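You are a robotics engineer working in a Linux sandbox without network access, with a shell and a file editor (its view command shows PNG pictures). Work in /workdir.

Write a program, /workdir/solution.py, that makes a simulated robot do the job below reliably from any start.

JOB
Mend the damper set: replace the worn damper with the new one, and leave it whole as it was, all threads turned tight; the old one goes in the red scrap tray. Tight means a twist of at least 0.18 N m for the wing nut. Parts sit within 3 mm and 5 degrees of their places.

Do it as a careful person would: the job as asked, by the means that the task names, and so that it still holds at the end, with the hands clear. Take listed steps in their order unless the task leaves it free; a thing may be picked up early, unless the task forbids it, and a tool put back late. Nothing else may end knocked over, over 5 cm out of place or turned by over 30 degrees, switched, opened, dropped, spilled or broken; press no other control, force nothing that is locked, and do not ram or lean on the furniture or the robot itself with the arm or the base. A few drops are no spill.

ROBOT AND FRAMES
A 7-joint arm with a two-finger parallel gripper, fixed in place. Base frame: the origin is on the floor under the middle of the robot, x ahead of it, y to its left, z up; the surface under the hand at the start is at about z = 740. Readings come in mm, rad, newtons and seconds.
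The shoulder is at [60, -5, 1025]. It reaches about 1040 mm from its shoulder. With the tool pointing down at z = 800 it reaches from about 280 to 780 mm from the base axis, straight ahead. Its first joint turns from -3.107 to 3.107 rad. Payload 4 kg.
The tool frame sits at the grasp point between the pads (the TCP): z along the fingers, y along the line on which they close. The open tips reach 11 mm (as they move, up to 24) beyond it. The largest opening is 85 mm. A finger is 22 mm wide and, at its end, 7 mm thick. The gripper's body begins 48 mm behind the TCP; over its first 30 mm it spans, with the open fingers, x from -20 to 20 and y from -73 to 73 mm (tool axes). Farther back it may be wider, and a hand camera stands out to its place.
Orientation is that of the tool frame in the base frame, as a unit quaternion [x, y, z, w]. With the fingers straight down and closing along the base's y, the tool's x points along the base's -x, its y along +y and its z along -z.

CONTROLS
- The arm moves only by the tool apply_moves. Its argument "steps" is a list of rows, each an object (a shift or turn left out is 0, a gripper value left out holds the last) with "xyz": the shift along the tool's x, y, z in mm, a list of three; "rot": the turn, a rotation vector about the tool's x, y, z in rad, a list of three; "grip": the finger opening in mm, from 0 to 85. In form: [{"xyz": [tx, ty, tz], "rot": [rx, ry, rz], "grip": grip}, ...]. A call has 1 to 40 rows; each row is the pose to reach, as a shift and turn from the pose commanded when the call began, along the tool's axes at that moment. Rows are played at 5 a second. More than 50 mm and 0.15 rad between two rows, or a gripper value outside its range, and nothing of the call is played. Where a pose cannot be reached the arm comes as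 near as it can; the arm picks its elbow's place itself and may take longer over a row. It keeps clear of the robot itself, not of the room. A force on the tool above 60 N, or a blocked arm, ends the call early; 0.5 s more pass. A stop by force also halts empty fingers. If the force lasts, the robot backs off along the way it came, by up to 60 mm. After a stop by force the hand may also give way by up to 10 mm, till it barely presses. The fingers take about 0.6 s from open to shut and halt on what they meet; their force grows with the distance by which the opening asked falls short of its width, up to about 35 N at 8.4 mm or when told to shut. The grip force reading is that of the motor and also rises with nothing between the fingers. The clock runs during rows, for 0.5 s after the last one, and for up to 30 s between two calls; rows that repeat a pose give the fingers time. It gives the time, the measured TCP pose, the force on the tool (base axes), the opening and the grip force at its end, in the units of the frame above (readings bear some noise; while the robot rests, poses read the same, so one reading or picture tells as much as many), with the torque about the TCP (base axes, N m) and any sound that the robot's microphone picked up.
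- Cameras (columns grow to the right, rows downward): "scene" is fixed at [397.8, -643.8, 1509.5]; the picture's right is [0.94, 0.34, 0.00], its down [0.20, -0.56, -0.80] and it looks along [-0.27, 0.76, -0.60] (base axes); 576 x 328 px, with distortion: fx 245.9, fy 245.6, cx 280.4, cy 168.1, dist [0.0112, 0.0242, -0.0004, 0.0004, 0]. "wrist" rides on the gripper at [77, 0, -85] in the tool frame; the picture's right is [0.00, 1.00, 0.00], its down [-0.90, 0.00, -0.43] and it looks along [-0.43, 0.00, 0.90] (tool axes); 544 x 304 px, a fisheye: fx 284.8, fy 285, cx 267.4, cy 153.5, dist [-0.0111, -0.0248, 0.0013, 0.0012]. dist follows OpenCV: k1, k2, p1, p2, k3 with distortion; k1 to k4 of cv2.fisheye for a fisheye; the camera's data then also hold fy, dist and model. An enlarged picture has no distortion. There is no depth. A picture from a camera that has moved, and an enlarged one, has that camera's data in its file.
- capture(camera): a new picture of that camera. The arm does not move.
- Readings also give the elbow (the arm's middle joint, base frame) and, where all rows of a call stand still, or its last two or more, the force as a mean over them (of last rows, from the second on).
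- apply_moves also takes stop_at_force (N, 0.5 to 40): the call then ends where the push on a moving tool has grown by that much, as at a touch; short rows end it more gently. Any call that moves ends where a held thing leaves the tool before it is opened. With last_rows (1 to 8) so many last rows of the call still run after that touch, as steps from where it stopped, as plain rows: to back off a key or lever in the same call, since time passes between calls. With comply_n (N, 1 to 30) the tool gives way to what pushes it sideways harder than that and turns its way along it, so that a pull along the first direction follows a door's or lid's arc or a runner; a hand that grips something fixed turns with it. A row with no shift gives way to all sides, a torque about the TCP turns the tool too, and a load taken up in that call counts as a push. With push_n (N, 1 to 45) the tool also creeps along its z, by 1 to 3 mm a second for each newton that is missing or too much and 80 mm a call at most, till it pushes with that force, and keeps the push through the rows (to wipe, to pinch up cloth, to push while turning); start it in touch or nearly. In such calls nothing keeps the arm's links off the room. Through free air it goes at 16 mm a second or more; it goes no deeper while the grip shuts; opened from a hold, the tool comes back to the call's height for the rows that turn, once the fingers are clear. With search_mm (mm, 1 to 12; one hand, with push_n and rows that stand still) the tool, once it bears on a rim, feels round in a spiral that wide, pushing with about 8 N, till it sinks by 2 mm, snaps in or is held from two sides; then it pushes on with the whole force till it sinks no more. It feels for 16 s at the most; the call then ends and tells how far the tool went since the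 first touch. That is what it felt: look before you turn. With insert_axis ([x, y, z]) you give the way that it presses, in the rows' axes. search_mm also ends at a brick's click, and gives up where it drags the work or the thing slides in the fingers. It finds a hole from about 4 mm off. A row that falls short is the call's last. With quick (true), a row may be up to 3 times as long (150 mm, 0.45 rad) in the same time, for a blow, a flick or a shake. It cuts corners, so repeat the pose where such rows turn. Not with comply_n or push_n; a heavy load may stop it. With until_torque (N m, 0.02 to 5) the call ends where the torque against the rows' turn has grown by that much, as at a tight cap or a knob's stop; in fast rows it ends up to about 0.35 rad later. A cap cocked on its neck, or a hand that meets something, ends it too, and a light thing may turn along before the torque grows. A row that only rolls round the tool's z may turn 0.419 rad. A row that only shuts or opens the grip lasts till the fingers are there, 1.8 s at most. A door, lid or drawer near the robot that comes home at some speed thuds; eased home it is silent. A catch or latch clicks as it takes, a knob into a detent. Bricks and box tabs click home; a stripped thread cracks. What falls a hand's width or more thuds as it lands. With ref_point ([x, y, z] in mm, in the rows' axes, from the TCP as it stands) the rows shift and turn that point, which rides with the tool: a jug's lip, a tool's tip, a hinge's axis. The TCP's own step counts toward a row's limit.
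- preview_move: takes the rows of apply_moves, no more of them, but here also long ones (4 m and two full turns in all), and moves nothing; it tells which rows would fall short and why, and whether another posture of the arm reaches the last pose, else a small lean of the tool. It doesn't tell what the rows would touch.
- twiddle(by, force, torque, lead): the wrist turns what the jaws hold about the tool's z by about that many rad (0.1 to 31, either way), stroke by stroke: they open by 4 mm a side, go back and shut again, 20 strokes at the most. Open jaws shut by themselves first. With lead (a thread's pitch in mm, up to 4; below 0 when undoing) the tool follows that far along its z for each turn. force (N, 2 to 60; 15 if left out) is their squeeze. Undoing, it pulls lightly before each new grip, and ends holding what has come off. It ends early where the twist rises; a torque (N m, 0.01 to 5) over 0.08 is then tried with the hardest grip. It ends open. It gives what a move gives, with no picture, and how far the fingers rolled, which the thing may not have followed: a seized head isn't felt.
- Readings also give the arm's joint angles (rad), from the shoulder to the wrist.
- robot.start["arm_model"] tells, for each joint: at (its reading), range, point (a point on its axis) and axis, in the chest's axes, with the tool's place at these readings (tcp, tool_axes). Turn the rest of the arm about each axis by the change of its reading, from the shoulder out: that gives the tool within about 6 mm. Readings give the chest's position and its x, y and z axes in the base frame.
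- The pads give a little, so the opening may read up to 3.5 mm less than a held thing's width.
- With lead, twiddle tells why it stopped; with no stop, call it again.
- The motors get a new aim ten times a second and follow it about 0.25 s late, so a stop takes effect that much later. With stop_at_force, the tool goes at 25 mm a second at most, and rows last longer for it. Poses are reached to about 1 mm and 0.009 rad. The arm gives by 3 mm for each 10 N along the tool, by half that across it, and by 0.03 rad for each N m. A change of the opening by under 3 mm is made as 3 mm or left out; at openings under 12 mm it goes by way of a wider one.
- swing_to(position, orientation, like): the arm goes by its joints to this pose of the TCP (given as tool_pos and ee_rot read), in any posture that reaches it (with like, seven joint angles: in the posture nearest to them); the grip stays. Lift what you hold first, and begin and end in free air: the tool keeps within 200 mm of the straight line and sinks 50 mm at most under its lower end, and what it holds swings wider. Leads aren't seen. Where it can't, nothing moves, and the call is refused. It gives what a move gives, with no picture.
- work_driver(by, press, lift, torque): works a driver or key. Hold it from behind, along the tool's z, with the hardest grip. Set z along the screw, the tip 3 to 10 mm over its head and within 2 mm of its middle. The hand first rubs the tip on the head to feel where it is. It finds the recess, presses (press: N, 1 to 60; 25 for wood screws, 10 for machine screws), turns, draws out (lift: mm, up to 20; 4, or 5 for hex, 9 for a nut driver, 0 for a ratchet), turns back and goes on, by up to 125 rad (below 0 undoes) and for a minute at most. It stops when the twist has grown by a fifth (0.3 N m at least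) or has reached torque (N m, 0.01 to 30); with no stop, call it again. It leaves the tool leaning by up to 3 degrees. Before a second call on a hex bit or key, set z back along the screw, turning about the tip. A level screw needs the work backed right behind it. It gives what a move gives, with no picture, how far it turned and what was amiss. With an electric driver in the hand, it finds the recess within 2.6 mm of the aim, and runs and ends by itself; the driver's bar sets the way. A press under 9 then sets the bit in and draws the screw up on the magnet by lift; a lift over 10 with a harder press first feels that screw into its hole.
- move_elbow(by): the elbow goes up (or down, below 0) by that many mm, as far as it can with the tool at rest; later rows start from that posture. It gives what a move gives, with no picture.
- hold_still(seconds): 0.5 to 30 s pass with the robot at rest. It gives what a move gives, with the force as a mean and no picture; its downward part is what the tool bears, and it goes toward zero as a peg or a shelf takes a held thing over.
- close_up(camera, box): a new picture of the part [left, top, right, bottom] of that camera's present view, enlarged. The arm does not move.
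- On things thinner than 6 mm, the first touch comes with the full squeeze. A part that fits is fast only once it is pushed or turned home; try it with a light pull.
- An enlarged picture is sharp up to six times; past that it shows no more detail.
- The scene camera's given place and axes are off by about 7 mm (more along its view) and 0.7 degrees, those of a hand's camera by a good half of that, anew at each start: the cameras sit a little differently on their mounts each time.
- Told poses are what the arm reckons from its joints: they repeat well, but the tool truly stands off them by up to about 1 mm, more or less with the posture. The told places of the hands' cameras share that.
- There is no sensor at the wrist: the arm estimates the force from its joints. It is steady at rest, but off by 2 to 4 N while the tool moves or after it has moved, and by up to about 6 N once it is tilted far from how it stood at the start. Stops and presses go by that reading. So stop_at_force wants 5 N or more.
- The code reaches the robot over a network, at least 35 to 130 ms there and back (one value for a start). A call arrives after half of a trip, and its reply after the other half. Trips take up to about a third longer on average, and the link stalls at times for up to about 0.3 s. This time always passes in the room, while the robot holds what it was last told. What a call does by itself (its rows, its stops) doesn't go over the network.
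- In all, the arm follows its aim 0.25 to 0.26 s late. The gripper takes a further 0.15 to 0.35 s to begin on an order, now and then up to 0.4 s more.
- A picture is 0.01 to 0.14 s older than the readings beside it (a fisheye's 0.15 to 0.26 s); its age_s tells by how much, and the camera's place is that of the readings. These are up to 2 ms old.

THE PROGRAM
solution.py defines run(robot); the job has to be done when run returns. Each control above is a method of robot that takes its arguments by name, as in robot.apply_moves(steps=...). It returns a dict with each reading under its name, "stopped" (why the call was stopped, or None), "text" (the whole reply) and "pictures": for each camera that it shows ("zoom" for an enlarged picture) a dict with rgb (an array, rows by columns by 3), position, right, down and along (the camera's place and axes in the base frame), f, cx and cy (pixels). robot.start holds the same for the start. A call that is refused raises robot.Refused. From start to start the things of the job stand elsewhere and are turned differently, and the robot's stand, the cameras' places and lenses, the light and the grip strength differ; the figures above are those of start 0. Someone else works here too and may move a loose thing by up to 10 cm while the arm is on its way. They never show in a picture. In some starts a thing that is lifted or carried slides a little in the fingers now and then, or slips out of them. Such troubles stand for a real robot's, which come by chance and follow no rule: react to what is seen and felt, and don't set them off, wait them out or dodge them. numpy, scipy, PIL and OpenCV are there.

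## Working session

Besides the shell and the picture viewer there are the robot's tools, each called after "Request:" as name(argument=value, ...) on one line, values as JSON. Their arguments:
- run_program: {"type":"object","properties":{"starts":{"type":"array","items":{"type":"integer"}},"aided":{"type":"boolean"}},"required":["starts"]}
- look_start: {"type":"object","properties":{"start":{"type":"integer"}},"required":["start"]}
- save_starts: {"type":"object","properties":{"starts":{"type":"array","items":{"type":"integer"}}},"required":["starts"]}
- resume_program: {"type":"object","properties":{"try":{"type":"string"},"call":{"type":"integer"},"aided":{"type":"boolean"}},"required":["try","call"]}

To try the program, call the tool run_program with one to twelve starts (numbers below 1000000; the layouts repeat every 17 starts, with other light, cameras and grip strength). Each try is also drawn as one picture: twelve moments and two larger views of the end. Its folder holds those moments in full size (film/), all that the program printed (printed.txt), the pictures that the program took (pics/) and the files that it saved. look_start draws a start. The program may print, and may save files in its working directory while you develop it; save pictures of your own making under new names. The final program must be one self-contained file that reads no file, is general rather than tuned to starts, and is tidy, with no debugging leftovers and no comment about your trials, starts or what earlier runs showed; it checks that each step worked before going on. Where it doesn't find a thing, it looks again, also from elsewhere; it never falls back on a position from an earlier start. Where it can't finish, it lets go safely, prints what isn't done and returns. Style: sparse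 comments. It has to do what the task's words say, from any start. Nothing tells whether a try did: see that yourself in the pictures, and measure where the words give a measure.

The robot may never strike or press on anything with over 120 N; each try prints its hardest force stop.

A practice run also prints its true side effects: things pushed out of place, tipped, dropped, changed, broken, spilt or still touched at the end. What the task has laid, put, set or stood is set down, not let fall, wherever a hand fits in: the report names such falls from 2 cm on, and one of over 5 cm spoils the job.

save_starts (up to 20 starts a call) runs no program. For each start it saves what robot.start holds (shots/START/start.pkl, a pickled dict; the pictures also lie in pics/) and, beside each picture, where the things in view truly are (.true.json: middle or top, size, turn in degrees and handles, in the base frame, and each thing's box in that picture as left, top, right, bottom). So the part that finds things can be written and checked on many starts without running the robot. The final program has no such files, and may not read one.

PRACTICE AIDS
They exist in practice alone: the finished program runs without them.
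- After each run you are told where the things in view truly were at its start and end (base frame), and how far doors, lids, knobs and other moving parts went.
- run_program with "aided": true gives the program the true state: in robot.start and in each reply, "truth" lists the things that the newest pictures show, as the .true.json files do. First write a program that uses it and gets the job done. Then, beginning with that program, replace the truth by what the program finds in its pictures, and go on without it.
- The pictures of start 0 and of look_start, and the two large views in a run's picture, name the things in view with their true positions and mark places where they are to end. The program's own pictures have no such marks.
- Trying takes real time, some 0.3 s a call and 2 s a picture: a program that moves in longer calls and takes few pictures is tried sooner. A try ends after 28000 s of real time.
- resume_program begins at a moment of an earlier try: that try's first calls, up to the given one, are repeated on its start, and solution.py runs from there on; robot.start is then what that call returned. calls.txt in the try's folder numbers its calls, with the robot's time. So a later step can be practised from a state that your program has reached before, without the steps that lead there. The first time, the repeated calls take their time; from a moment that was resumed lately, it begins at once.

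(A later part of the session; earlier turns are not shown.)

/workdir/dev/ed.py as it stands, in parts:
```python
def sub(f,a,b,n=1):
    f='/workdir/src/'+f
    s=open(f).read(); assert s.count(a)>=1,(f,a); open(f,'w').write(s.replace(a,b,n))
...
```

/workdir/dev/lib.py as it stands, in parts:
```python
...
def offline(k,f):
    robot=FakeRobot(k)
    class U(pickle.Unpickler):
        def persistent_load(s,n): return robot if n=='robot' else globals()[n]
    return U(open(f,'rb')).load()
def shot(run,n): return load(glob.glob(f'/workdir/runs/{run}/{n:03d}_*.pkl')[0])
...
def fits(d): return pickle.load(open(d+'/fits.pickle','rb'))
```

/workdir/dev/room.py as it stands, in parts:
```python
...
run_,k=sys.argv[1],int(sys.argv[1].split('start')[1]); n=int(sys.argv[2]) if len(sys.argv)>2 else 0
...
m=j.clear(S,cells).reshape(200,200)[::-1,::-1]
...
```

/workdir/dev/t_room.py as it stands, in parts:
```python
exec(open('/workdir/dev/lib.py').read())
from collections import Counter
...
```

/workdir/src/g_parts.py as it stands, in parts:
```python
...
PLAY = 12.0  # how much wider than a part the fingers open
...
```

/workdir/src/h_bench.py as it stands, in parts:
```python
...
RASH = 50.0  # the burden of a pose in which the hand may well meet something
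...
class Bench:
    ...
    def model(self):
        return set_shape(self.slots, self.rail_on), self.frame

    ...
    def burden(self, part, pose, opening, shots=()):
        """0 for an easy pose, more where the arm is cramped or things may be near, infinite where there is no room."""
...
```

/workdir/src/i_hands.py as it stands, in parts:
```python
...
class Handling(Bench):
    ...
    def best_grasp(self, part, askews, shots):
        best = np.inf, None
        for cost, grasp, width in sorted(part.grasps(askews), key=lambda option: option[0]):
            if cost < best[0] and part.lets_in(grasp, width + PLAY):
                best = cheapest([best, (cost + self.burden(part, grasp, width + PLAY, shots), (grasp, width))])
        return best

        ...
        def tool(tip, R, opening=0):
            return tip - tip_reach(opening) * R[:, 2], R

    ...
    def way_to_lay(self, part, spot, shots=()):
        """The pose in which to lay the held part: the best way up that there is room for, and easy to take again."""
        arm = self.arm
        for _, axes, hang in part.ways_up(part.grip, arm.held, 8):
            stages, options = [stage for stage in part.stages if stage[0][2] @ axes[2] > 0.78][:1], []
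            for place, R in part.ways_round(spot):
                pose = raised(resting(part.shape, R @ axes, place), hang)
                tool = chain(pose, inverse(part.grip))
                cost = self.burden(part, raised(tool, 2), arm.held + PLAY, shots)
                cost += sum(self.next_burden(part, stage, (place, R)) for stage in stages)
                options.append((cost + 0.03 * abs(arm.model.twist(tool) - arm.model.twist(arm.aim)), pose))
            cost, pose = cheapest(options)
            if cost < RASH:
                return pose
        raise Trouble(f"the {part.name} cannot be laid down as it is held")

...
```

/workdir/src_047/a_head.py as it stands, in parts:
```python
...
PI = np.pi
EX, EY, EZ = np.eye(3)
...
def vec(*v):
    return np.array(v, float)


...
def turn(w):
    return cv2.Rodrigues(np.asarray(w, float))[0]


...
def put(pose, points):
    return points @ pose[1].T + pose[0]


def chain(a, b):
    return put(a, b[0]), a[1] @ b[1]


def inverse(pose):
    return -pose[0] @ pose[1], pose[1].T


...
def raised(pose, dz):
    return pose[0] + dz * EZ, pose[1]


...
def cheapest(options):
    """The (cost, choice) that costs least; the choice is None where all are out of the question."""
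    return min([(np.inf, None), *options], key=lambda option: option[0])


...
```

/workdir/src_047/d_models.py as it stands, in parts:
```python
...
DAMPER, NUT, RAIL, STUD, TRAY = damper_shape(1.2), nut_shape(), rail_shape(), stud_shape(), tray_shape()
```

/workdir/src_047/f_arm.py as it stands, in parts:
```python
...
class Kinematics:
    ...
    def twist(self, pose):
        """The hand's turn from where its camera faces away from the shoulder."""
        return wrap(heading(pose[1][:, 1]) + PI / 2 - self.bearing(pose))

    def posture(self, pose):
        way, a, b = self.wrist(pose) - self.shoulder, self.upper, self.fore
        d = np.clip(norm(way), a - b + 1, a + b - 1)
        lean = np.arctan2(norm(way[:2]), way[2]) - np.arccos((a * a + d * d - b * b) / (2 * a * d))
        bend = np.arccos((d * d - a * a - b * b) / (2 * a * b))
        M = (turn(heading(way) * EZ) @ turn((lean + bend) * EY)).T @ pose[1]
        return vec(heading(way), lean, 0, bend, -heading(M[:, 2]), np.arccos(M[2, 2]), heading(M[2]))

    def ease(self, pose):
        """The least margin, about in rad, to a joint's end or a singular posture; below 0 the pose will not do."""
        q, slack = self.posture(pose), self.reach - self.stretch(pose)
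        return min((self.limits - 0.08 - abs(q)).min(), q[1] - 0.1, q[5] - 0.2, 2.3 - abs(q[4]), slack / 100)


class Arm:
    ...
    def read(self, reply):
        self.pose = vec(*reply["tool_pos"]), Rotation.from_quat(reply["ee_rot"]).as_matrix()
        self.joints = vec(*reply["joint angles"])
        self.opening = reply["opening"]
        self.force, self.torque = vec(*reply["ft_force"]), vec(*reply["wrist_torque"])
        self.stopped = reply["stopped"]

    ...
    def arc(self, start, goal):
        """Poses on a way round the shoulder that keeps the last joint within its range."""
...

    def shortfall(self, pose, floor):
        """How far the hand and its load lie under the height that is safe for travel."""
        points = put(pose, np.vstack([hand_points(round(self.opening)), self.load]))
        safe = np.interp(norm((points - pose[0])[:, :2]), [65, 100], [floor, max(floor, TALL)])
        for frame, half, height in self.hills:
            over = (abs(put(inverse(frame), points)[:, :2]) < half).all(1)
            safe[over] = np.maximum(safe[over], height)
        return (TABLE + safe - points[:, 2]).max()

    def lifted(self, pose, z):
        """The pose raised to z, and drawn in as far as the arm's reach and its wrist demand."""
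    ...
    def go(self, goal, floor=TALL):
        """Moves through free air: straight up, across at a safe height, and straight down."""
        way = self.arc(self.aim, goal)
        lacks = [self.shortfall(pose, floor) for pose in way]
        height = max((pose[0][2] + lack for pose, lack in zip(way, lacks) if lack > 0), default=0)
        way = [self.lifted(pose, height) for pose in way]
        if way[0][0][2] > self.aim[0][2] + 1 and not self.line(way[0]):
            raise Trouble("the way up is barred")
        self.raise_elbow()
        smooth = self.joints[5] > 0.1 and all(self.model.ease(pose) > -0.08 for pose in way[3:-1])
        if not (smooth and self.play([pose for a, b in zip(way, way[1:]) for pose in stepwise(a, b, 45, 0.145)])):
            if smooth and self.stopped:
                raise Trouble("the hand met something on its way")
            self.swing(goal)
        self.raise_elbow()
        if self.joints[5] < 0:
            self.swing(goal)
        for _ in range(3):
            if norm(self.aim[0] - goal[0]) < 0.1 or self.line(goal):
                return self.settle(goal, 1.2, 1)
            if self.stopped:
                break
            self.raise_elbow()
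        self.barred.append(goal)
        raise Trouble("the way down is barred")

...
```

```bash
cd /workdir; cat src/b_shape.py src/d_models.py
```

```text
# ---------------------------------------------------------------- shapes

class Shape:
    """A union of convex prisms, with samples along the edges that show in pictures."""

    def __init__(self, step=2.0, most=100):
        self.step, self.most = step, most
        self.solids = []
        self.rows = []

    def _edge(self, points, tangent, n1, n2, radius=0.0, outline=False):
        for p, t in zip(points, np.broadcast_to(tangent, points.shape)):
            self.rows.append(np.r_[p, t, n1, n2, radius, outline])

    def _spread(self, a, b):
        n = np.clip(int(norm(b - a) / self.step + 0.37), 1, self.most)
        return a + np.outer((np.arange(n) + 0.5) / n, b - a)

    def prism(self, polygon, lo, hi, axes=np.eye(3), origin=0.0, edges=True, rounded=()):
        """A counter-clockwise polygon in the first two axes, drawn out along the third."""
        polygon = np.array(polygon, float)
        low, high = (np.c_[polygon, np.full(len(polygon), w)] @ axes + origin for w in (lo, hi))
        side = unit(np.roll(polygon, -1, 0) - polygon)
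        out = np.c_[side[:, 1], -side[:, 0], 0 * side[:, 0]] @ axes
        normals = np.vstack([out, -axes[2], axes[2]])
        offsets = (normals * np.vstack([low, low[0], high[0]])).sum(1)
        self.solids.append((normals, offsets, np.vstack([low, high])))
        for i in range(len(polygon) if edges else 0):
            j = (i + 1) % len(polygon)
            for ring, cap in ((low, -axes[2]), (high, axes[2])):
                self._edge(self._spread(ring[i], ring[j]), unit(ring[j] - ring[i]), out[i], cap)
            self._edge(self._spread(low[i], high[i]), axes[2], out[i - 1], out[i], outline=i in rounded)

    def box(self, x, y, z, edges=True):
        self.prism([(x[0], y[0]), (x[1], y[0]), (x[1], y[1]), (x[0], y[1])], *z, edges=edges)

    def rod(self, a, b, radius, edges=True):
        a, b = vec(*a), vec(*b)
        w = unit(b - a)
        u = unit(np.cross(w, np.eye(3)[np.argmin(abs(w))]))
        angles = np.arange(10) * PI / 5
        circle = radius * np.c_[np.cos(angles), np.sin(angles)]
        self.prism(circle, 0, norm(b - a), np.array([u, np.cross(w, u), w]), a, edges=False)
        for r in (radius, -radius) if edges else ():
            self._edge(self._spread(a, b), w, 0 * w, 0 * w, r)

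    def ring(self, centre, radius, facing=1, wall=0):
        """A level circle; wall is +1 for the rim of a rod, -1 for the rim of a hole."""
        for a in np.linspace(0, 2 * PI, max(16, int(2 * PI * radius / self.step + 0.37)), endpoint=False):
            out = vec(np.cos(a), np.sin(a), 0)
            self._edge((centre + radius * out)[None], np.cross(EZ, out), facing * EZ, out if wall > 0 else facing * EZ)

    def knob(self, centre, radius, count):
        """The outline of an upright rod's round end, counted several times."""
        for tangent in (EX, -EX, EY, -EY):
            self._edge(np.tile(centre, (count, 1)), tangent, 0 * EZ, 0 * EZ, radius)

    def add(self, other, pose, edges=True):
        p, R = pose
        for normals, offsets, corners in other.solids:
            self.solids.append((normals @ R.T, offsets + normals @ R.T @ p, put(pose, corners)))
        for row in other.rows if edges else ():
            self.rows.append(np.r_[put(pose, row[:3]), (row[3:12].reshape(3, 3) @ R.T).ravel(), row[12:]])
        return self

    def done(self):
        rows = np.array(self.rows).reshape(-1, 14)
        self.points, self.tangents, self.n1, self.n2 = (rows[:, i:i + 3] for i in (0, 3, 6, 9))
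        self.radii, self.outline = rows[:, 12], rows[:, 13] > 0
        self.corners = np.vstack([solid[2] for solid in self.solids])
        return self

    def samples(self, eye, which=slice(None)):
        points = self.points[which]
        return points + self.radii[which, None] * unit(np.cross(self.tangents[which], points - eye))

    def facing(self, eye):
        view = unit(eye - self.points)
        a, b = (view * self.n1).sum(1), (view * self.n2).sum(1)
        crease = np.where(self.outline, a * b < 0, np.maximum(a, b) > 0.06)
        return np.where(self.radii != 0, abs((view * self.tangents).sum(1)) < 0.97, crease)

    def hides(self, eye, points, grow=-0.12):
        hidden = np.zeros(len(points), bool)
        rays = points - eye
        for normals, offsets, _ in self.solids:
            rate = rays @ normals.T
            t = (offsets + grow - normals @ eye) / np.where(abs(rate) < 1e-9, 1e-9, rate)
            inward = rate <= -1e-9
            hidden |= np.where(inward, t, 0).max(1) < np.where(inward, 1, t).min(1).clip(None, 1)
        return hidden

    def gap(self, points):
        """A lower bound on each point's distance from the shape; negative inside."""
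        return np.min([(points @ normals.T - offsets).max(1) for normals, offsets, _ in self.solids], 0)

    def scatter(self, nearest, farthest):
        """Random points within that range of distances from the shape."""
        points = np.random.default_rng(0).uniform(self.corners.min(0) - 7, self.corners.max(0) + 7, (20000, 3))
        gap = self.gap(points)
        return points[(gap > nearest) & (gap < farthest)]

    @cached_property
    def body(self):
        return self.scatter(-np.inf, 0)

    @cached_property
    def middle(self):
        return self.body.mean(0)

    @cached_property
    def radius(self):
        return norm(self.corners - self.middle).max()


# ---------------------------------------------------------------- the parts
# The set's frame lies on the table under the rail's middle, with y along the rail.
# A damper's frame lies between the ends of its head, z up, with the wire on its -y side.

SIDE_VIEW, END_VIEW = np.array([EX, EZ, -EY]), np.array([EY, EZ, EX])
SLOTS = [(vec(0, -68.6 + 29 * i, 84.6), np.eye(3)) for i in range(6)]
WIRE_END = vec(0, -13.5, -56.4)
GUIDE_TOP, STRING_TOP, RAIL_SEAT, RAIL_TOP, STUD_TOP, STUD_Y = 57.5, 74.3, 100.0, 116.0, 122.0, 108.0
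TRAY_FLOOR, THREAD_PITCH = 4.0, 1.0


def damper_shape(step):
    shape = Shape(step)
    outline = [(-27, -3.4), (27, -3.4), (27, 3.5), (19.7, 8.9), (7.9, 11.2), (-7.9, 11.2), (-19.7, 8.9), (-27, 3.5)]
    shape.prism(outline, -5.7, 5.7, SIDE_VIEW, rounded=(3, 4, 5, 6))
    for x in ((7.9, 26.9), (-26.9, -7.9)):
        shape.prism([(-5.7, -3.4), (-5.7, -5.4), (-0.9, -17.4), (0.9, -17.4), (5.7, -5.4), (5.7, -3.4)], *x, END_VIEW)
    shape.rod((0, -5.7, 3.9), (0, -11.5, 3.9), 1.1)
    shape.rod((0, -11.5, 3.9), (0, -13.5, 1.9), 1.1, False)
    shape.rod((0, -13.5, 1.9), WIRE_END, 1.1)
    shape.knob(WIRE_END, 1.1, int(12 / step ** 2))
    return shape.done()


def nut_shape():
    shape = Shape(0.8)
    shape.rod((0, 0, 0), (0, 0, 9), 7)
    for z, facing in ((9, 1), (0, -1)):
        shape.ring(z * EZ, 7, facing, wall=1)
        shape.ring(z * EZ, 3.13, facing)
    for s in (1, -1):
        shape.prism([(7, 0), (16, 8.9), (15.6, 17.9), (9.1, 17.9), (5.2, 9)], -1.57, 1.57, SIDE_VIEW * [[s], [1], [s]])
    return shape.done()


def rail_shape():
    shape = Shape(1.2, 18)
    shape.box((-8.9, 8.9), (-120.9, 120.9), (4.1, 16))
    shape.box((-8, 8), (-89.5, 89.5), (0, 4.1), False)
    shape.step = 0.7
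    for y in (STUD_Y, -STUD_Y):
        shape.ring(vec(0, y, 16), 3.4)
        shape.ring(vec(0, y, 4.1), 3.4, -1)
    return shape.done()


def frame_shape(fine=True):
    shape = Shape(4.0)
    shape.box((-103, 103), (-135, 135), (0, 12.3))
    shape.box((-11, 11), (-99.5, 99.5), (44.5, GUIDE_TOP), fine)
    for s in (1, -1):
        shape.box(sorted((s * 78.8, s * 100)), (-104, 104), (12.3, 67.8))
        shape.rod((0, s * STUD_Y, 12.3), (0, s * STUD_Y, 104), 6.9)
        shape.rod((0, s * STUD_Y, 104), (0, s * STUD_Y, STUD_TOP - 2), 2.85, fine)
        shape.rod((0, s * STUD_Y, STUD_TOP - 2), (0, s * STUD_Y, STUD_TOP), 1.95, False)
        if fine:
            shape.ring(vec(0, s * STUD_Y, 104), 6.9, wall=1)
            shape.ring(vec(0, s * STUD_Y, STUD_TOP), 1.95, wall=1)
    for (_, y, _), _ in SLOTS if fine else ():
        shape.ring(vec(0, y + WIRE_END[1], GUIDE_TOP), 5.15)
        for side in (y - 4.5, y + 4.5):
            shape.rod((-91, side, 72.9), (91, side, 72.9), 1.4)
            for x in (-94.3, 94.3):
                shape.rod((x, side, 67.8), (x, side, 79), 2.6)
                shape.ring(vec(x, side, 79), 2.6, wall=1)
    return shape


@lru_cache(None)
def set_shape(slots, rail, fine=True):
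    shape, damper = frame_shape(fine), damper_shape(4.0)
    for i in slots:
        shape.add(damper, SLOTS[i], fine)
    if rail:
        shape.add(RAIL, (RAIL_SEAT * EZ, np.eye(3)))
    return shape.done()


def stud_shape():
    shape = Shape(0.4)
    shape.rod((0, 0, RAIL_TOP - STUD_TOP), (0, 0, -2), 2.85)
    shape.rod((0, 0, -2), (0, 0, 0), 1.95, False)
    shape.ring(0 * EZ, 1.95, wall=1)
    return shape.done()


@lru_cache(None)
def bulk_shape(rail, nuts):
    """Bounds of the whole set as seen from above, for keeping the hand off it."""
    boxes = [((-103, 103), (-135, 135), 12.3), ((-91, 91), (-75, 83), STRING_TOP), ((-11, 11), (-100, 100), GUIDE_TOP),
             ((-27, 27), (-84, 83), 96)]
    for s, nut in zip((-1, 1), nuts):
        boxes += [((78 * s, 100 * s), (-104, 104), 68), ((91 * s, 97 * s), (-76, 84), 79),
                  ((-7, 7), (101 * s, 115 * s), 104), ((-4, 4), (104 * s, 112 * s), STUD_TOP)]
        boxes += [((-9, 9), (0, 121 * s), RAIL_TOP)] * rail + [((-16, 16), (92 * s, 124 * s), 134)] * nut
    shape = Shape()
    for x, y, top in boxes:
        shape.box(sorted(x), sorted(y), (0, top), False)
    return shape.done()


def tray_shape():
    shape = Shape()
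    shape.box((-65, 65), (-75, 75), (0, TRAY_FLOOR), False)
    for s in (1, -1):
        shape.box(sorted((s * 58, s * 67)), (-77, 77), (0, 26), False)
        shape.box((-67, 67), sorted((s * 68, s * 77)), (0, 26), False)
    return shape.done()


def tip_reach(opening):
    return np.interp(opening, [0, 14, 30, 44, 54, 70, 85], [24, 24, 23.2, 21.6, 19.8, 16, 11])


@lru_cache(None)
def fingers(opening):
    """Generous bounds of what the fingers hide from the hand camera."""
    shape, tip, h = Shape(), tip_reach(opening), opening / 2
    for s in (1, -1):
        shape.box((-11, 11), sorted((s * (h + 0.3), s * (h + 8))), (tip - 38, tip), False)
        shape.box((-8, 8), sorted((s * (h + 7), s * (h + 17))), (tip - 38, tip - 3), False)
        shape.box((-19, 19), sorted((s * max(h - 30, 0), s * (h + 42))), (-70, tip - 40), False)
    return shape.done()


@lru_cache(None)
def hand_points(opening):
    """Points on the outside of the hand, its camera and the wrist, in the tool's frame."""
    tip, h = tip_reach(opening), opening / 2
    knuckle = max(65, h + 32)
    rings = (43, -85), (43, -105), (43, -130), (43, -170), (43, -220), (65, -270), (72, -310), (65, -350), (30, -380)
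    side = np.vstack([lattice(np.linspace(-11, 11, 12), [h + 0.5], [tip]),
                      lattice([-11, 0, 11], [h + 0.5, h + 7.5], tip - vec(0, 3, 6, 12, 20, 29, 38)),
                      lattice([-8, 0, 8], [h + 16], tip - vec(11, 20, 29)),
                      lattice([-14, 0, 14], [h + 8, h + 19, h + 30], tip - vec(38, 52)),
                      lattice([-20, -7, 7, 20], np.linspace(0, knuckle, 7), [-48]),
                      lattice([-20, -7, 7, 20], [knuckle], [-60, -72, -84]),
                      lattice([-58, -47], [0, 12, 24], [-80, -100, -120]),
                      lattice([80], [0, 22, 45], [-130, -155]),
                      [(x, y, z) for x, z in ((67, -91), (78, -86), (88, -81), (93, -92), (98, -104)) for y in (0, 7, 14)],
                      [(r * np.cos(a), r * np.sin(a), z) for a in np.linspace(0, PI, 10) for r, z in rings]])
    return np.vstack([side, side * [1, -1, 1]])


DAMPER, NUT, RAIL, STUD, TRAY = damper_shape(1.2), nut_shape(), rail_shape(), stud_shape(), tray_shape()
```

```bash
cd /workdir; cat > /tmp/t.py <<'E'
exec(open('/workdir/dev/lib.py').read())
job=offline(46%17,'/workdir/runs/048_start46/state_new_in_546.pickle'); arm=job.arm; m=arm.model
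F=fits('/workdir/runs/052_start46')
f=[f for f in F if f[0]==696][-1]
grip=f[4][0]; tool=None
s=shot('052_start46',33); tool=s.tool
print(tool[0],tool[1][:,2])
part=job.rail; part.grip=grip; arm.load=put(grip,RAIL.corners); arm.held=17.1; arm.opening=17.1; arm.aim=arm.pose=tool
spot=(vec(127,-426,740),turn(0.5*EZ)@job.bench[1]); job.holding=part
for p in job.parts: p.shunned=[]
arm.barred=[]
pose=job.way_to_lay(part,spot); print(pose)
goal=raised(chain(pose,inverse(grip)),26)
way=arm.arc(tool,goal)
lacks=[arm.shortfall(p,30) for p in way]
h=max(p[0][2]+l for p,l in zip(way,lacks))
for p,l in zip(way,lacks):
    q=arm.lifted(p,h); print(p[0],p[1][:,2],round(l),round(m.ease(p),2),round(m.ease(q),2),m.posture(q), round(m.twist(p),2))
print(m.limits)
E
python3 /tmp/t.py
```

```text
[ 143.7 -391.4  808. ] [-0.28  0.08 -0.96]
(array([ 121.55, -424.42,  746.96]), array([[-0.79, -0.28,  0.54],
       [ 0.23, -0.96, -0.16],
       [ 0.56,  0.  ,  0.83]]))
[ 143.7 -391.4  808. ] [-0.28  0.08 -0.96] 67 0.56 0.44 [-1.18  0.54  0.    1.77  0.27  1.03  2.33] 2.67
[ 140.68 -390.63  806.62] [-0.15  0.05 -0.99] 69 0.51 0.38 [-1.26  0.48  0.    1.84  0.17  0.92  2.46] 2.67
[ 137.67 -389.84  805.25] [-0.03  0.01 -1.  ] 72 0.35 0.34 [-1.35  0.44  0.    1.9   0.03  0.82  2.63] 2.68
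[ 134.68 -389.03  803.87] [ 0.1  -0.02 -1.  ] 74 0.06 0.12 [-1.45  0.41  0.    1.96 -0.14  0.75  2.85] 2.68
[ 131.71 -388.19  802.5 ] [ 0.22 -0.05 -0.97] 75 -0.02 -0.14 [-1.56  0.4   0.    2.01 -0.34  0.71  3.12] 2.69
[ 128.75 -387.33  801.12] [ 0.34 -0.08 -0.94] 77 0.32 0.09 [-1.67  0.4   0.    2.05 -0.55  0.71 -2.89] 2.69
[ 125.81 -386.45  799.74] [ 0.45 -0.11 -0.89] 77 0.3 0.33 [-1.78  0.43  0.    2.09 -0.74  0.76 -2.62] 2.7
[ 122.88 -385.55  798.37] [ 0.56 -0.14 -0.82] 77 0.3 0.34 [-1.88  0.48  0.    2.11 -0.89  0.83 -2.39] 2.7
[ 119.97 -384.62  796.99] [ 0.65 -0.17 -0.74] 77 0.3 0.33 [-1.98  0.54  0.    2.12 -1.    0.92 -2.2 ] 2.71
[3.05 2.2  3.05 2.53 3.05 2.04 3.05]
```

```bash
cd /workdir; cat dev/ed.py; python3 - <<'E'
exec(open('/workdir/dev/ed.py').read())
import inspect
print([k for k in globals() if not k.startswith('_')])
E
cat src/c_vision.py | head -120
```

```text
def sub(f,a,b,n=1):
    f='/workdir/src/'+f
    s=open(f).read(); assert s.count(a)>=1,(f,a); open(f,'w').write(s.replace(a,b,n))
def between(f,a,b,new):
    f='/workdir/src/'+f
    s=open(f).read(); i=s.index(a); k=s.index(b,i) if b else len(s); open(f,'w').write(s[:i]+new+s[k:])
['sub', 'between', 'inspect']
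# ---------------------------------------------------------------- pictures

CAMERA_AXES = np.array([[0, 1, 0], [-0.9026, 0, -0.4305], [-0.4305, 0, 0.9026]]).T
CAMERA_AXES = Rotation.from_matrix(CAMERA_AXES).as_matrix()
CAMERA_PLACE = vec(77, 0, -84)
MOUNT_SPREAD = vec(4, 4, 4, 0.008, 0.008, 0.008, 0.003)


class Shot:
    """A picture with its camera. A hand camera's mount is corrected by the shared array `mount`."""

    def __init__(self, picture, tool_pos=None, opening=85.0, mount=None, table=None):
        self.rgb = picture["rgb"]
        self.size = vec(*self.rgb.shape[1::-1])
        self.focal = vec(picture["f"], picture.get("fy", picture["f"]))
        self.centre = vec(picture["cx"], picture["cy"])
        self.lens, self.dist = picture.get("model"), picture.get("dist")
        axes = Rotation.from_matrix(np.array([picture[k] for k in ("right", "down", "along")]).T).as_matrix()
        self.fixed = vec(*picture["position"]), axes
        self.tool = None if tool_pos is None else (vec(*tool_pos), axes @ CAMERA_AXES.T)
        self.opening = round(opening)
        self.mount = np.zeros(7) if mount is None else mount
        self.table = self.table_colour() if table is None else table

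    @cached_property
    def tone(self):
        return cv2.GaussianBlur(np.sqrt(self.rgb.astype(np.float32) + 6) * 16, (0, 0), 0.8)

    @cached_property
    def logs(self):
        r, g, b = cv2.split(np.log(cv2.GaussianBlur(self.rgb.astype(np.float32), (0, 0), 0.7) + 8))
        return np.dstack([r - g, b - g, (r + g + b) / 3])

    def table_colour(self):
        points = lattice(np.arange(-900, 900, 15), np.arange(-900, 900, 15), [TABLE])
        seen = lookup(self.logs, self.project(points[self.sees(points)]))
        return np.median(seen[seen[:, 0] < np.percentile(seen[:, 0], 10) + 0.05], 0)

    @cached_property
    def paint(self):
        """How well each pixel suits each colour, judged against the green of the table."""
        red, blue, light = cv2.split(self.logs - self.table)
        glare = ramp(np.float32(self.rgb.min(2)), 225, 245)
        grey = ramp(red, 0.09, 0.16) * ramp(red, 0.34, 0.28) * ramp(blue, -0.06, -0.01)
        return dict(green=ramp(abs(red), 0.15, 0.08), other=ramp(abs(red), 0.08, 0.15),
                    white=np.maximum(grey * ramp(blue, 0.2, 0.14) * ramp(light, -0.15, 0.15), glare),
                    gold=ramp(red, 0.15, 0.25) * ramp(blue, -0.16, -0.3), red=ramp(red, 0.6, 0.8),
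                    felt=ramp(red, -0.15, -0.35))

    @cached_property
    def green(self):
        return cv2.erode(cv2.medianBlur(np.float32(self.paint["green"] > 0.5), 3), np.ones((3, 3)))

    @cached_property
    def lit(self):
        return np.float32(self.logs[..., 2] > np.median(self.logs[self.green > 0, 2]) - 0.25)

    def camera(self, mount=None, tool=None):
        if self.tool is None:
            return self.fixed
        mount = self.mount if mount is None else mount
        return chain(tool or self.tool, nudge((CAMERA_PLACE, CAMERA_AXES), mount))

    @property
    def eye(self):
        return self.camera()[0]

    def project(self, points, mount=None, tool=None):
        eye, axes = self.camera(mount, tool)
        local = (points - eye) @ axes
        flat = local[..., :2] / np.maximum(local[..., 2:], 1e-3)
        if self.lens:
            r = np.maximum(norm(flat), 1e-9)[..., None]
            k = self.dist
            if self.lens == "fisheye":
                a = np.arctan(r)
                flat = flat * a / r * (1 + a ** 2 * (k[0] + a ** 2 * (k[1] + a ** 2 * (k[2] + a ** 2 * k[3]))))
            else:
                flat = flat * (1 + k[0] * r ** 2 + k[1] * r ** 4)
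        return self.centre + flat * self.focal * (1 + (self.mount if mount is None else mount)[6])

    def from_tool(self):
        """The same picture, with the tool's frame as its world."""
        shot = copy(self)
        shot.tool = np.zeros(3), np.eye(3)
        return shot

    def colour(self, name, points):
        return lookup(self.paint[name], self.project(points)) * self.sees(points)

    def inside(self, uv, margin=2):
        return ((uv > margin) & (uv < self.size - 1 - margin)).all(-1)

    def sees(self, points, margin=2):
        """Which points are in the picture and not behind the fingers."""
        flat = points.reshape(-1, 3)
        seen = self.inside(self.project(flat), margin)
        if self.tool is not None:
            back = inverse(self.tool)
            seen[seen] = ~fingers(self.opening).hides(put(back, self.eye), put(back, flat[seen]), 1.0)
        return seen.reshape(points.shape[:-1])


def lookup(image, uv):
    flat = uv.reshape(-1, 2).astype(np.float32)
    count = len(flat)
    grid = np.resize(flat, (count // 1024 + 1, 1024, 2)) if count else np.zeros((1, 1024, 2), np.float32)
    values = cv2.remap(image, grid, None, cv2.INTER_LINEAR, borderMode=cv2.BORDER_REPLICATE)
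    return values.reshape((-1,) + image.shape[2:])[:count].reshape(uv.shape[:-1] + image.shape[2:])


def visible_edges(shot, shape, pose, others=()):
    """The edge samples in sight, and how many to judge by, so that a pose buried in other things cannot score."""
    eye = put(inverse(pose), shot.eye)
    which = np.flatnonzero(shape.facing(eye))
    which = which[shot.sees(put(pose, shape.samples(eye, which)), 4)]
    local = shape.samples(eye, which)
    hidden = shape.hides(eye, local)
    in_the_open = (~hidden).sum()
    for other, other_pose in others:
```

```bash
cd /workdir; python3 - <<'E'
exec(open('/workdir/dev/ed.py').read())
sub('f_arm.py','''    def shortfall(self, pose, floor):''','''    def can_follow(self, way):
        """Whether the joints get through the poses without a stop or a jump."""
        jump = abs(np.diff([self.model.posture(pose) for pose in way], axis=0)).max()
        return jump < PI and all(self.model.ease(pose) > -0.08 for pose in way[3:-1])

    def shortfall(self, pose, floor):''')
sub('f_arm.py','''self.joints[5] > 0.1 and all(self.model.ease(pose) > -0.08 for pose in way[3:-1])''','''self.joints[5] > 0.1 and self.can_follow(way)''')
sub('i_hands.py','''                best = cheapest([best, (cost + self.burden(part, grasp, width + PLAY, shots), (grasp, width))])''',
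'''                cost += self.burden(part, grasp, width + PLAY, shots) + 0.03 * abs(self.arm.model.twist(grasp))
                best = cheapest([best, (cost, (grasp, width))])''')
sub('i_hands.py','''                options.append((cost + 0.03 * abs(''','''                cost += cost < RASH and not arm.can_follow(arm.arc(arm.aim, raised(tool, 50)))
                options.append((cost + 0.03 * abs(''')
E
python3 /tmp/t.py; ./build.sh dev/dbg.py
```

```text
[ 143.7 -391.4  808. ] [-0.28  0.08 -0.96]
(array([ 132.45, -427.58,  746.96]), array([[ 0.79,  0.28, -0.54],
       [-0.23,  0.96,  0.16],
       [ 0.56,  0.  ,  0.83]]))
[ 143.7 -391.4  808. ] [-0.28  0.08 -0.96] 67 0.56 0.44 [-1.18  0.54  0.    1.77  0.27  1.03  2.33] 2.67
[ 143.52 -393.77  807.66] [-0.24  0.09 -0.97] 67 0.56 0.44 [-1.21  0.54  0.    1.76  0.22  1.03  2.29] 2.57
[ 143.33 -396.14  807.31] [-0.2   0.1  -0.97] 68 0.56 0.44 [-1.24  0.54  0.    1.75  0.18  1.02  2.24] 2.47
[ 143.13 -398.51  806.97] [-0.16  0.11 -0.98] 68 0.56 0.43 [-1.27  0.53  0.    1.75  0.15  1.01  2.19] 2.38
[ 142.92 -400.88  806.62] [-0.12  0.1  -0.99] 69 0.55 0.42 [-1.3   0.52  0.    1.76  0.11  0.99  2.14] 2.28
[ 142.71 -403.25  806.28] [-0.09  0.09 -0.99] 70 0.54 0.42 [-1.32  0.52  0.    1.77  0.08  0.97  2.08] 2.18
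[ 142.49 -405.63  805.94] [-0.06  0.08 -1.  ] 70 0.53 0.41 [-1.34  0.51  0.    1.78  0.05  0.94  2.02] 2.08
[ 142.26 -408.    805.59] [-0.03  0.06 -1.  ] 71 0.51 0.39 [-1.36  0.49  0.    1.8   0.03  0.91  1.96] 1.99
[ 142.03 -410.37  805.25] [-0.01  0.03 -1.  ] 72 0.46 0.38 [-1.37  0.48  0.    1.82  0.01  0.87  1.88] 1.89
[ 141.78 -412.74  804.9 ] [ 0.01  0.   -1.  ] 72 0.42 0.37 [-1.38  0.47  0.    1.85 -0.01  0.83  1.81] 1.79
[ 141.53 -415.12  804.56] [ 0.02 -0.03 -1.  ] 73 0.37 0.35 [-1.39  0.45  0.    1.87 -0.02  0.78  1.72] 1.7
[ 141.27 -417.49  804.22] [ 0.02 -0.06 -1.  ] 73 0.32 0.34 [-1.39  0.44  0.    1.9  -0.02  0.74  1.62] 1.6
[ 141.   -419.87  803.87] [ 0.02 -0.09 -1.  ] 74 0.27 0.33 [-1.38  0.43  0.    1.93 -0.    0.69  1.51] 1.5
[ 140.73 -422.24  803.53] [ 0.01 -0.13 -0.99] 74 0.22 0.32 [-1.37  0.42  0.    1.95  0.02  0.65  1.38] 1.41
[ 140.44 -424.62  803.18] [-0.   -0.16 -0.99] 75 0.17 0.31 [-1.36  0.41  0.    1.97  0.06  0.6   1.24] 1.31
[ 140.15 -426.99  802.84] [-0.02 -0.19 -0.98] 75 0.14 0.3 [-1.34  0.4   0.    1.99  0.12  0.57  1.07] 1.21
[ 139.86 -429.37  802.5 ] [-0.05 -0.22 -0.97] 75 0.11 0.3 [-1.31  0.4   0.    2.01  0.2   0.54  0.88] 1.12
[ 139.55 -431.74  802.15] [-0.08 -0.24 -0.97] 76 0.11 0.3 [-1.29  0.4   0.    2.02  0.29  0.53  0.68] 1.02
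[ 139.24 -434.12  801.81] [-0.12 -0.26 -0.96] 76 0.12 0.3 [-1.25  0.4   0.    2.02  0.39  0.53  0.47] 0.92
[ 138.92 -436.49  801.46] [-0.16 -0.27 -0.95] 76 0.16 0.31 [-1.22  0.41  0.    2.02  0.48  0.55  0.26] 0.82
[ 138.59 -438.87  801.12] [-0.2  -0.28 -0.94] 77 0.2 0.33 [-1.19  0.43  0.    2.01  0.56  0.59  0.07] 0.73
[ 138.25 -441.24  800.77] [-0.25 -0.28 -0.93] 77 0.26 0.35 [-1.16  0.45  0.    1.99  0.62  0.63 -0.1 ] 0.63
[ 137.9  -443.62  800.43] [-0.3  -0.28 -0.91] 77 0.33 0.37 [-1.13  0.47  0.    1.96  0.66  0.69 -0.24] 0.53
[ 137.55 -446.    800.09] [-0.35 -0.26 -0.9 ] 77 0.4 0.4 [-1.1   0.5   0.    1.92  0.68  0.76 -0.37] 0.44
[ 137.19 -448.37  799.74] [-0.4  -0.24 -0.89] 77 0.47 0.44 [-1.08  0.54  0.    1.88  0.68  0.83 -0.47] 0.34
[ 136.82 -450.75  799.4 ] [-0.45 -0.21 -0.87] 77 0.55 0.47 [-1.06  0.57  0.    1.82  0.68  0.9  -0.56] 0.24
[ 136.45 -453.12  799.05] [-0.49 -0.18 -0.85] 77 0.63 0.51 [-1.05  0.61  0.    1.77  0.66  0.98 -0.64] 0.15
[ 136.07 -455.5   798.71] [-0.53 -0.13 -0.84] 77 0.7 0.55 [-1.04  0.65  0.    1.7   0.65  1.07 -0.71] 0.05
[ 135.68 -457.88  798.37] [-0.57 -0.08 -0.82] 77 0.74 0.6 [-1.04  0.7   0.    1.63  0.62  1.15 -0.76] -0.05
[ 135.28 -460.25  798.02] [-0.6  -0.03 -0.8 ] 77 0.78 0.65 [-1.05  0.75  0.    1.55  0.6   1.24 -0.82] -0.15
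[ 134.87 -462.63  797.68] [-0.63  0.03 -0.78] 77 0.77 0.63 [-1.05  0.8   0.    1.46  0.57  1.33 -0.86] -0.24
[ 134.46 -465.    797.33] [-0.64  0.1  -0.76] 77 0.67 0.53 [-1.07  0.85  0.    1.37  0.55  1.43 -0.9 ] -0.34
[ 134.03 -467.38  796.99] [-0.65  0.17 -0.74] 77 0.57 0.44 [-1.08  0.9   0.    1.28  0.52  1.52 -0.94] -0.44
[3.05 2.2  3.05 2.53 3.05 2.04 3.05]
```

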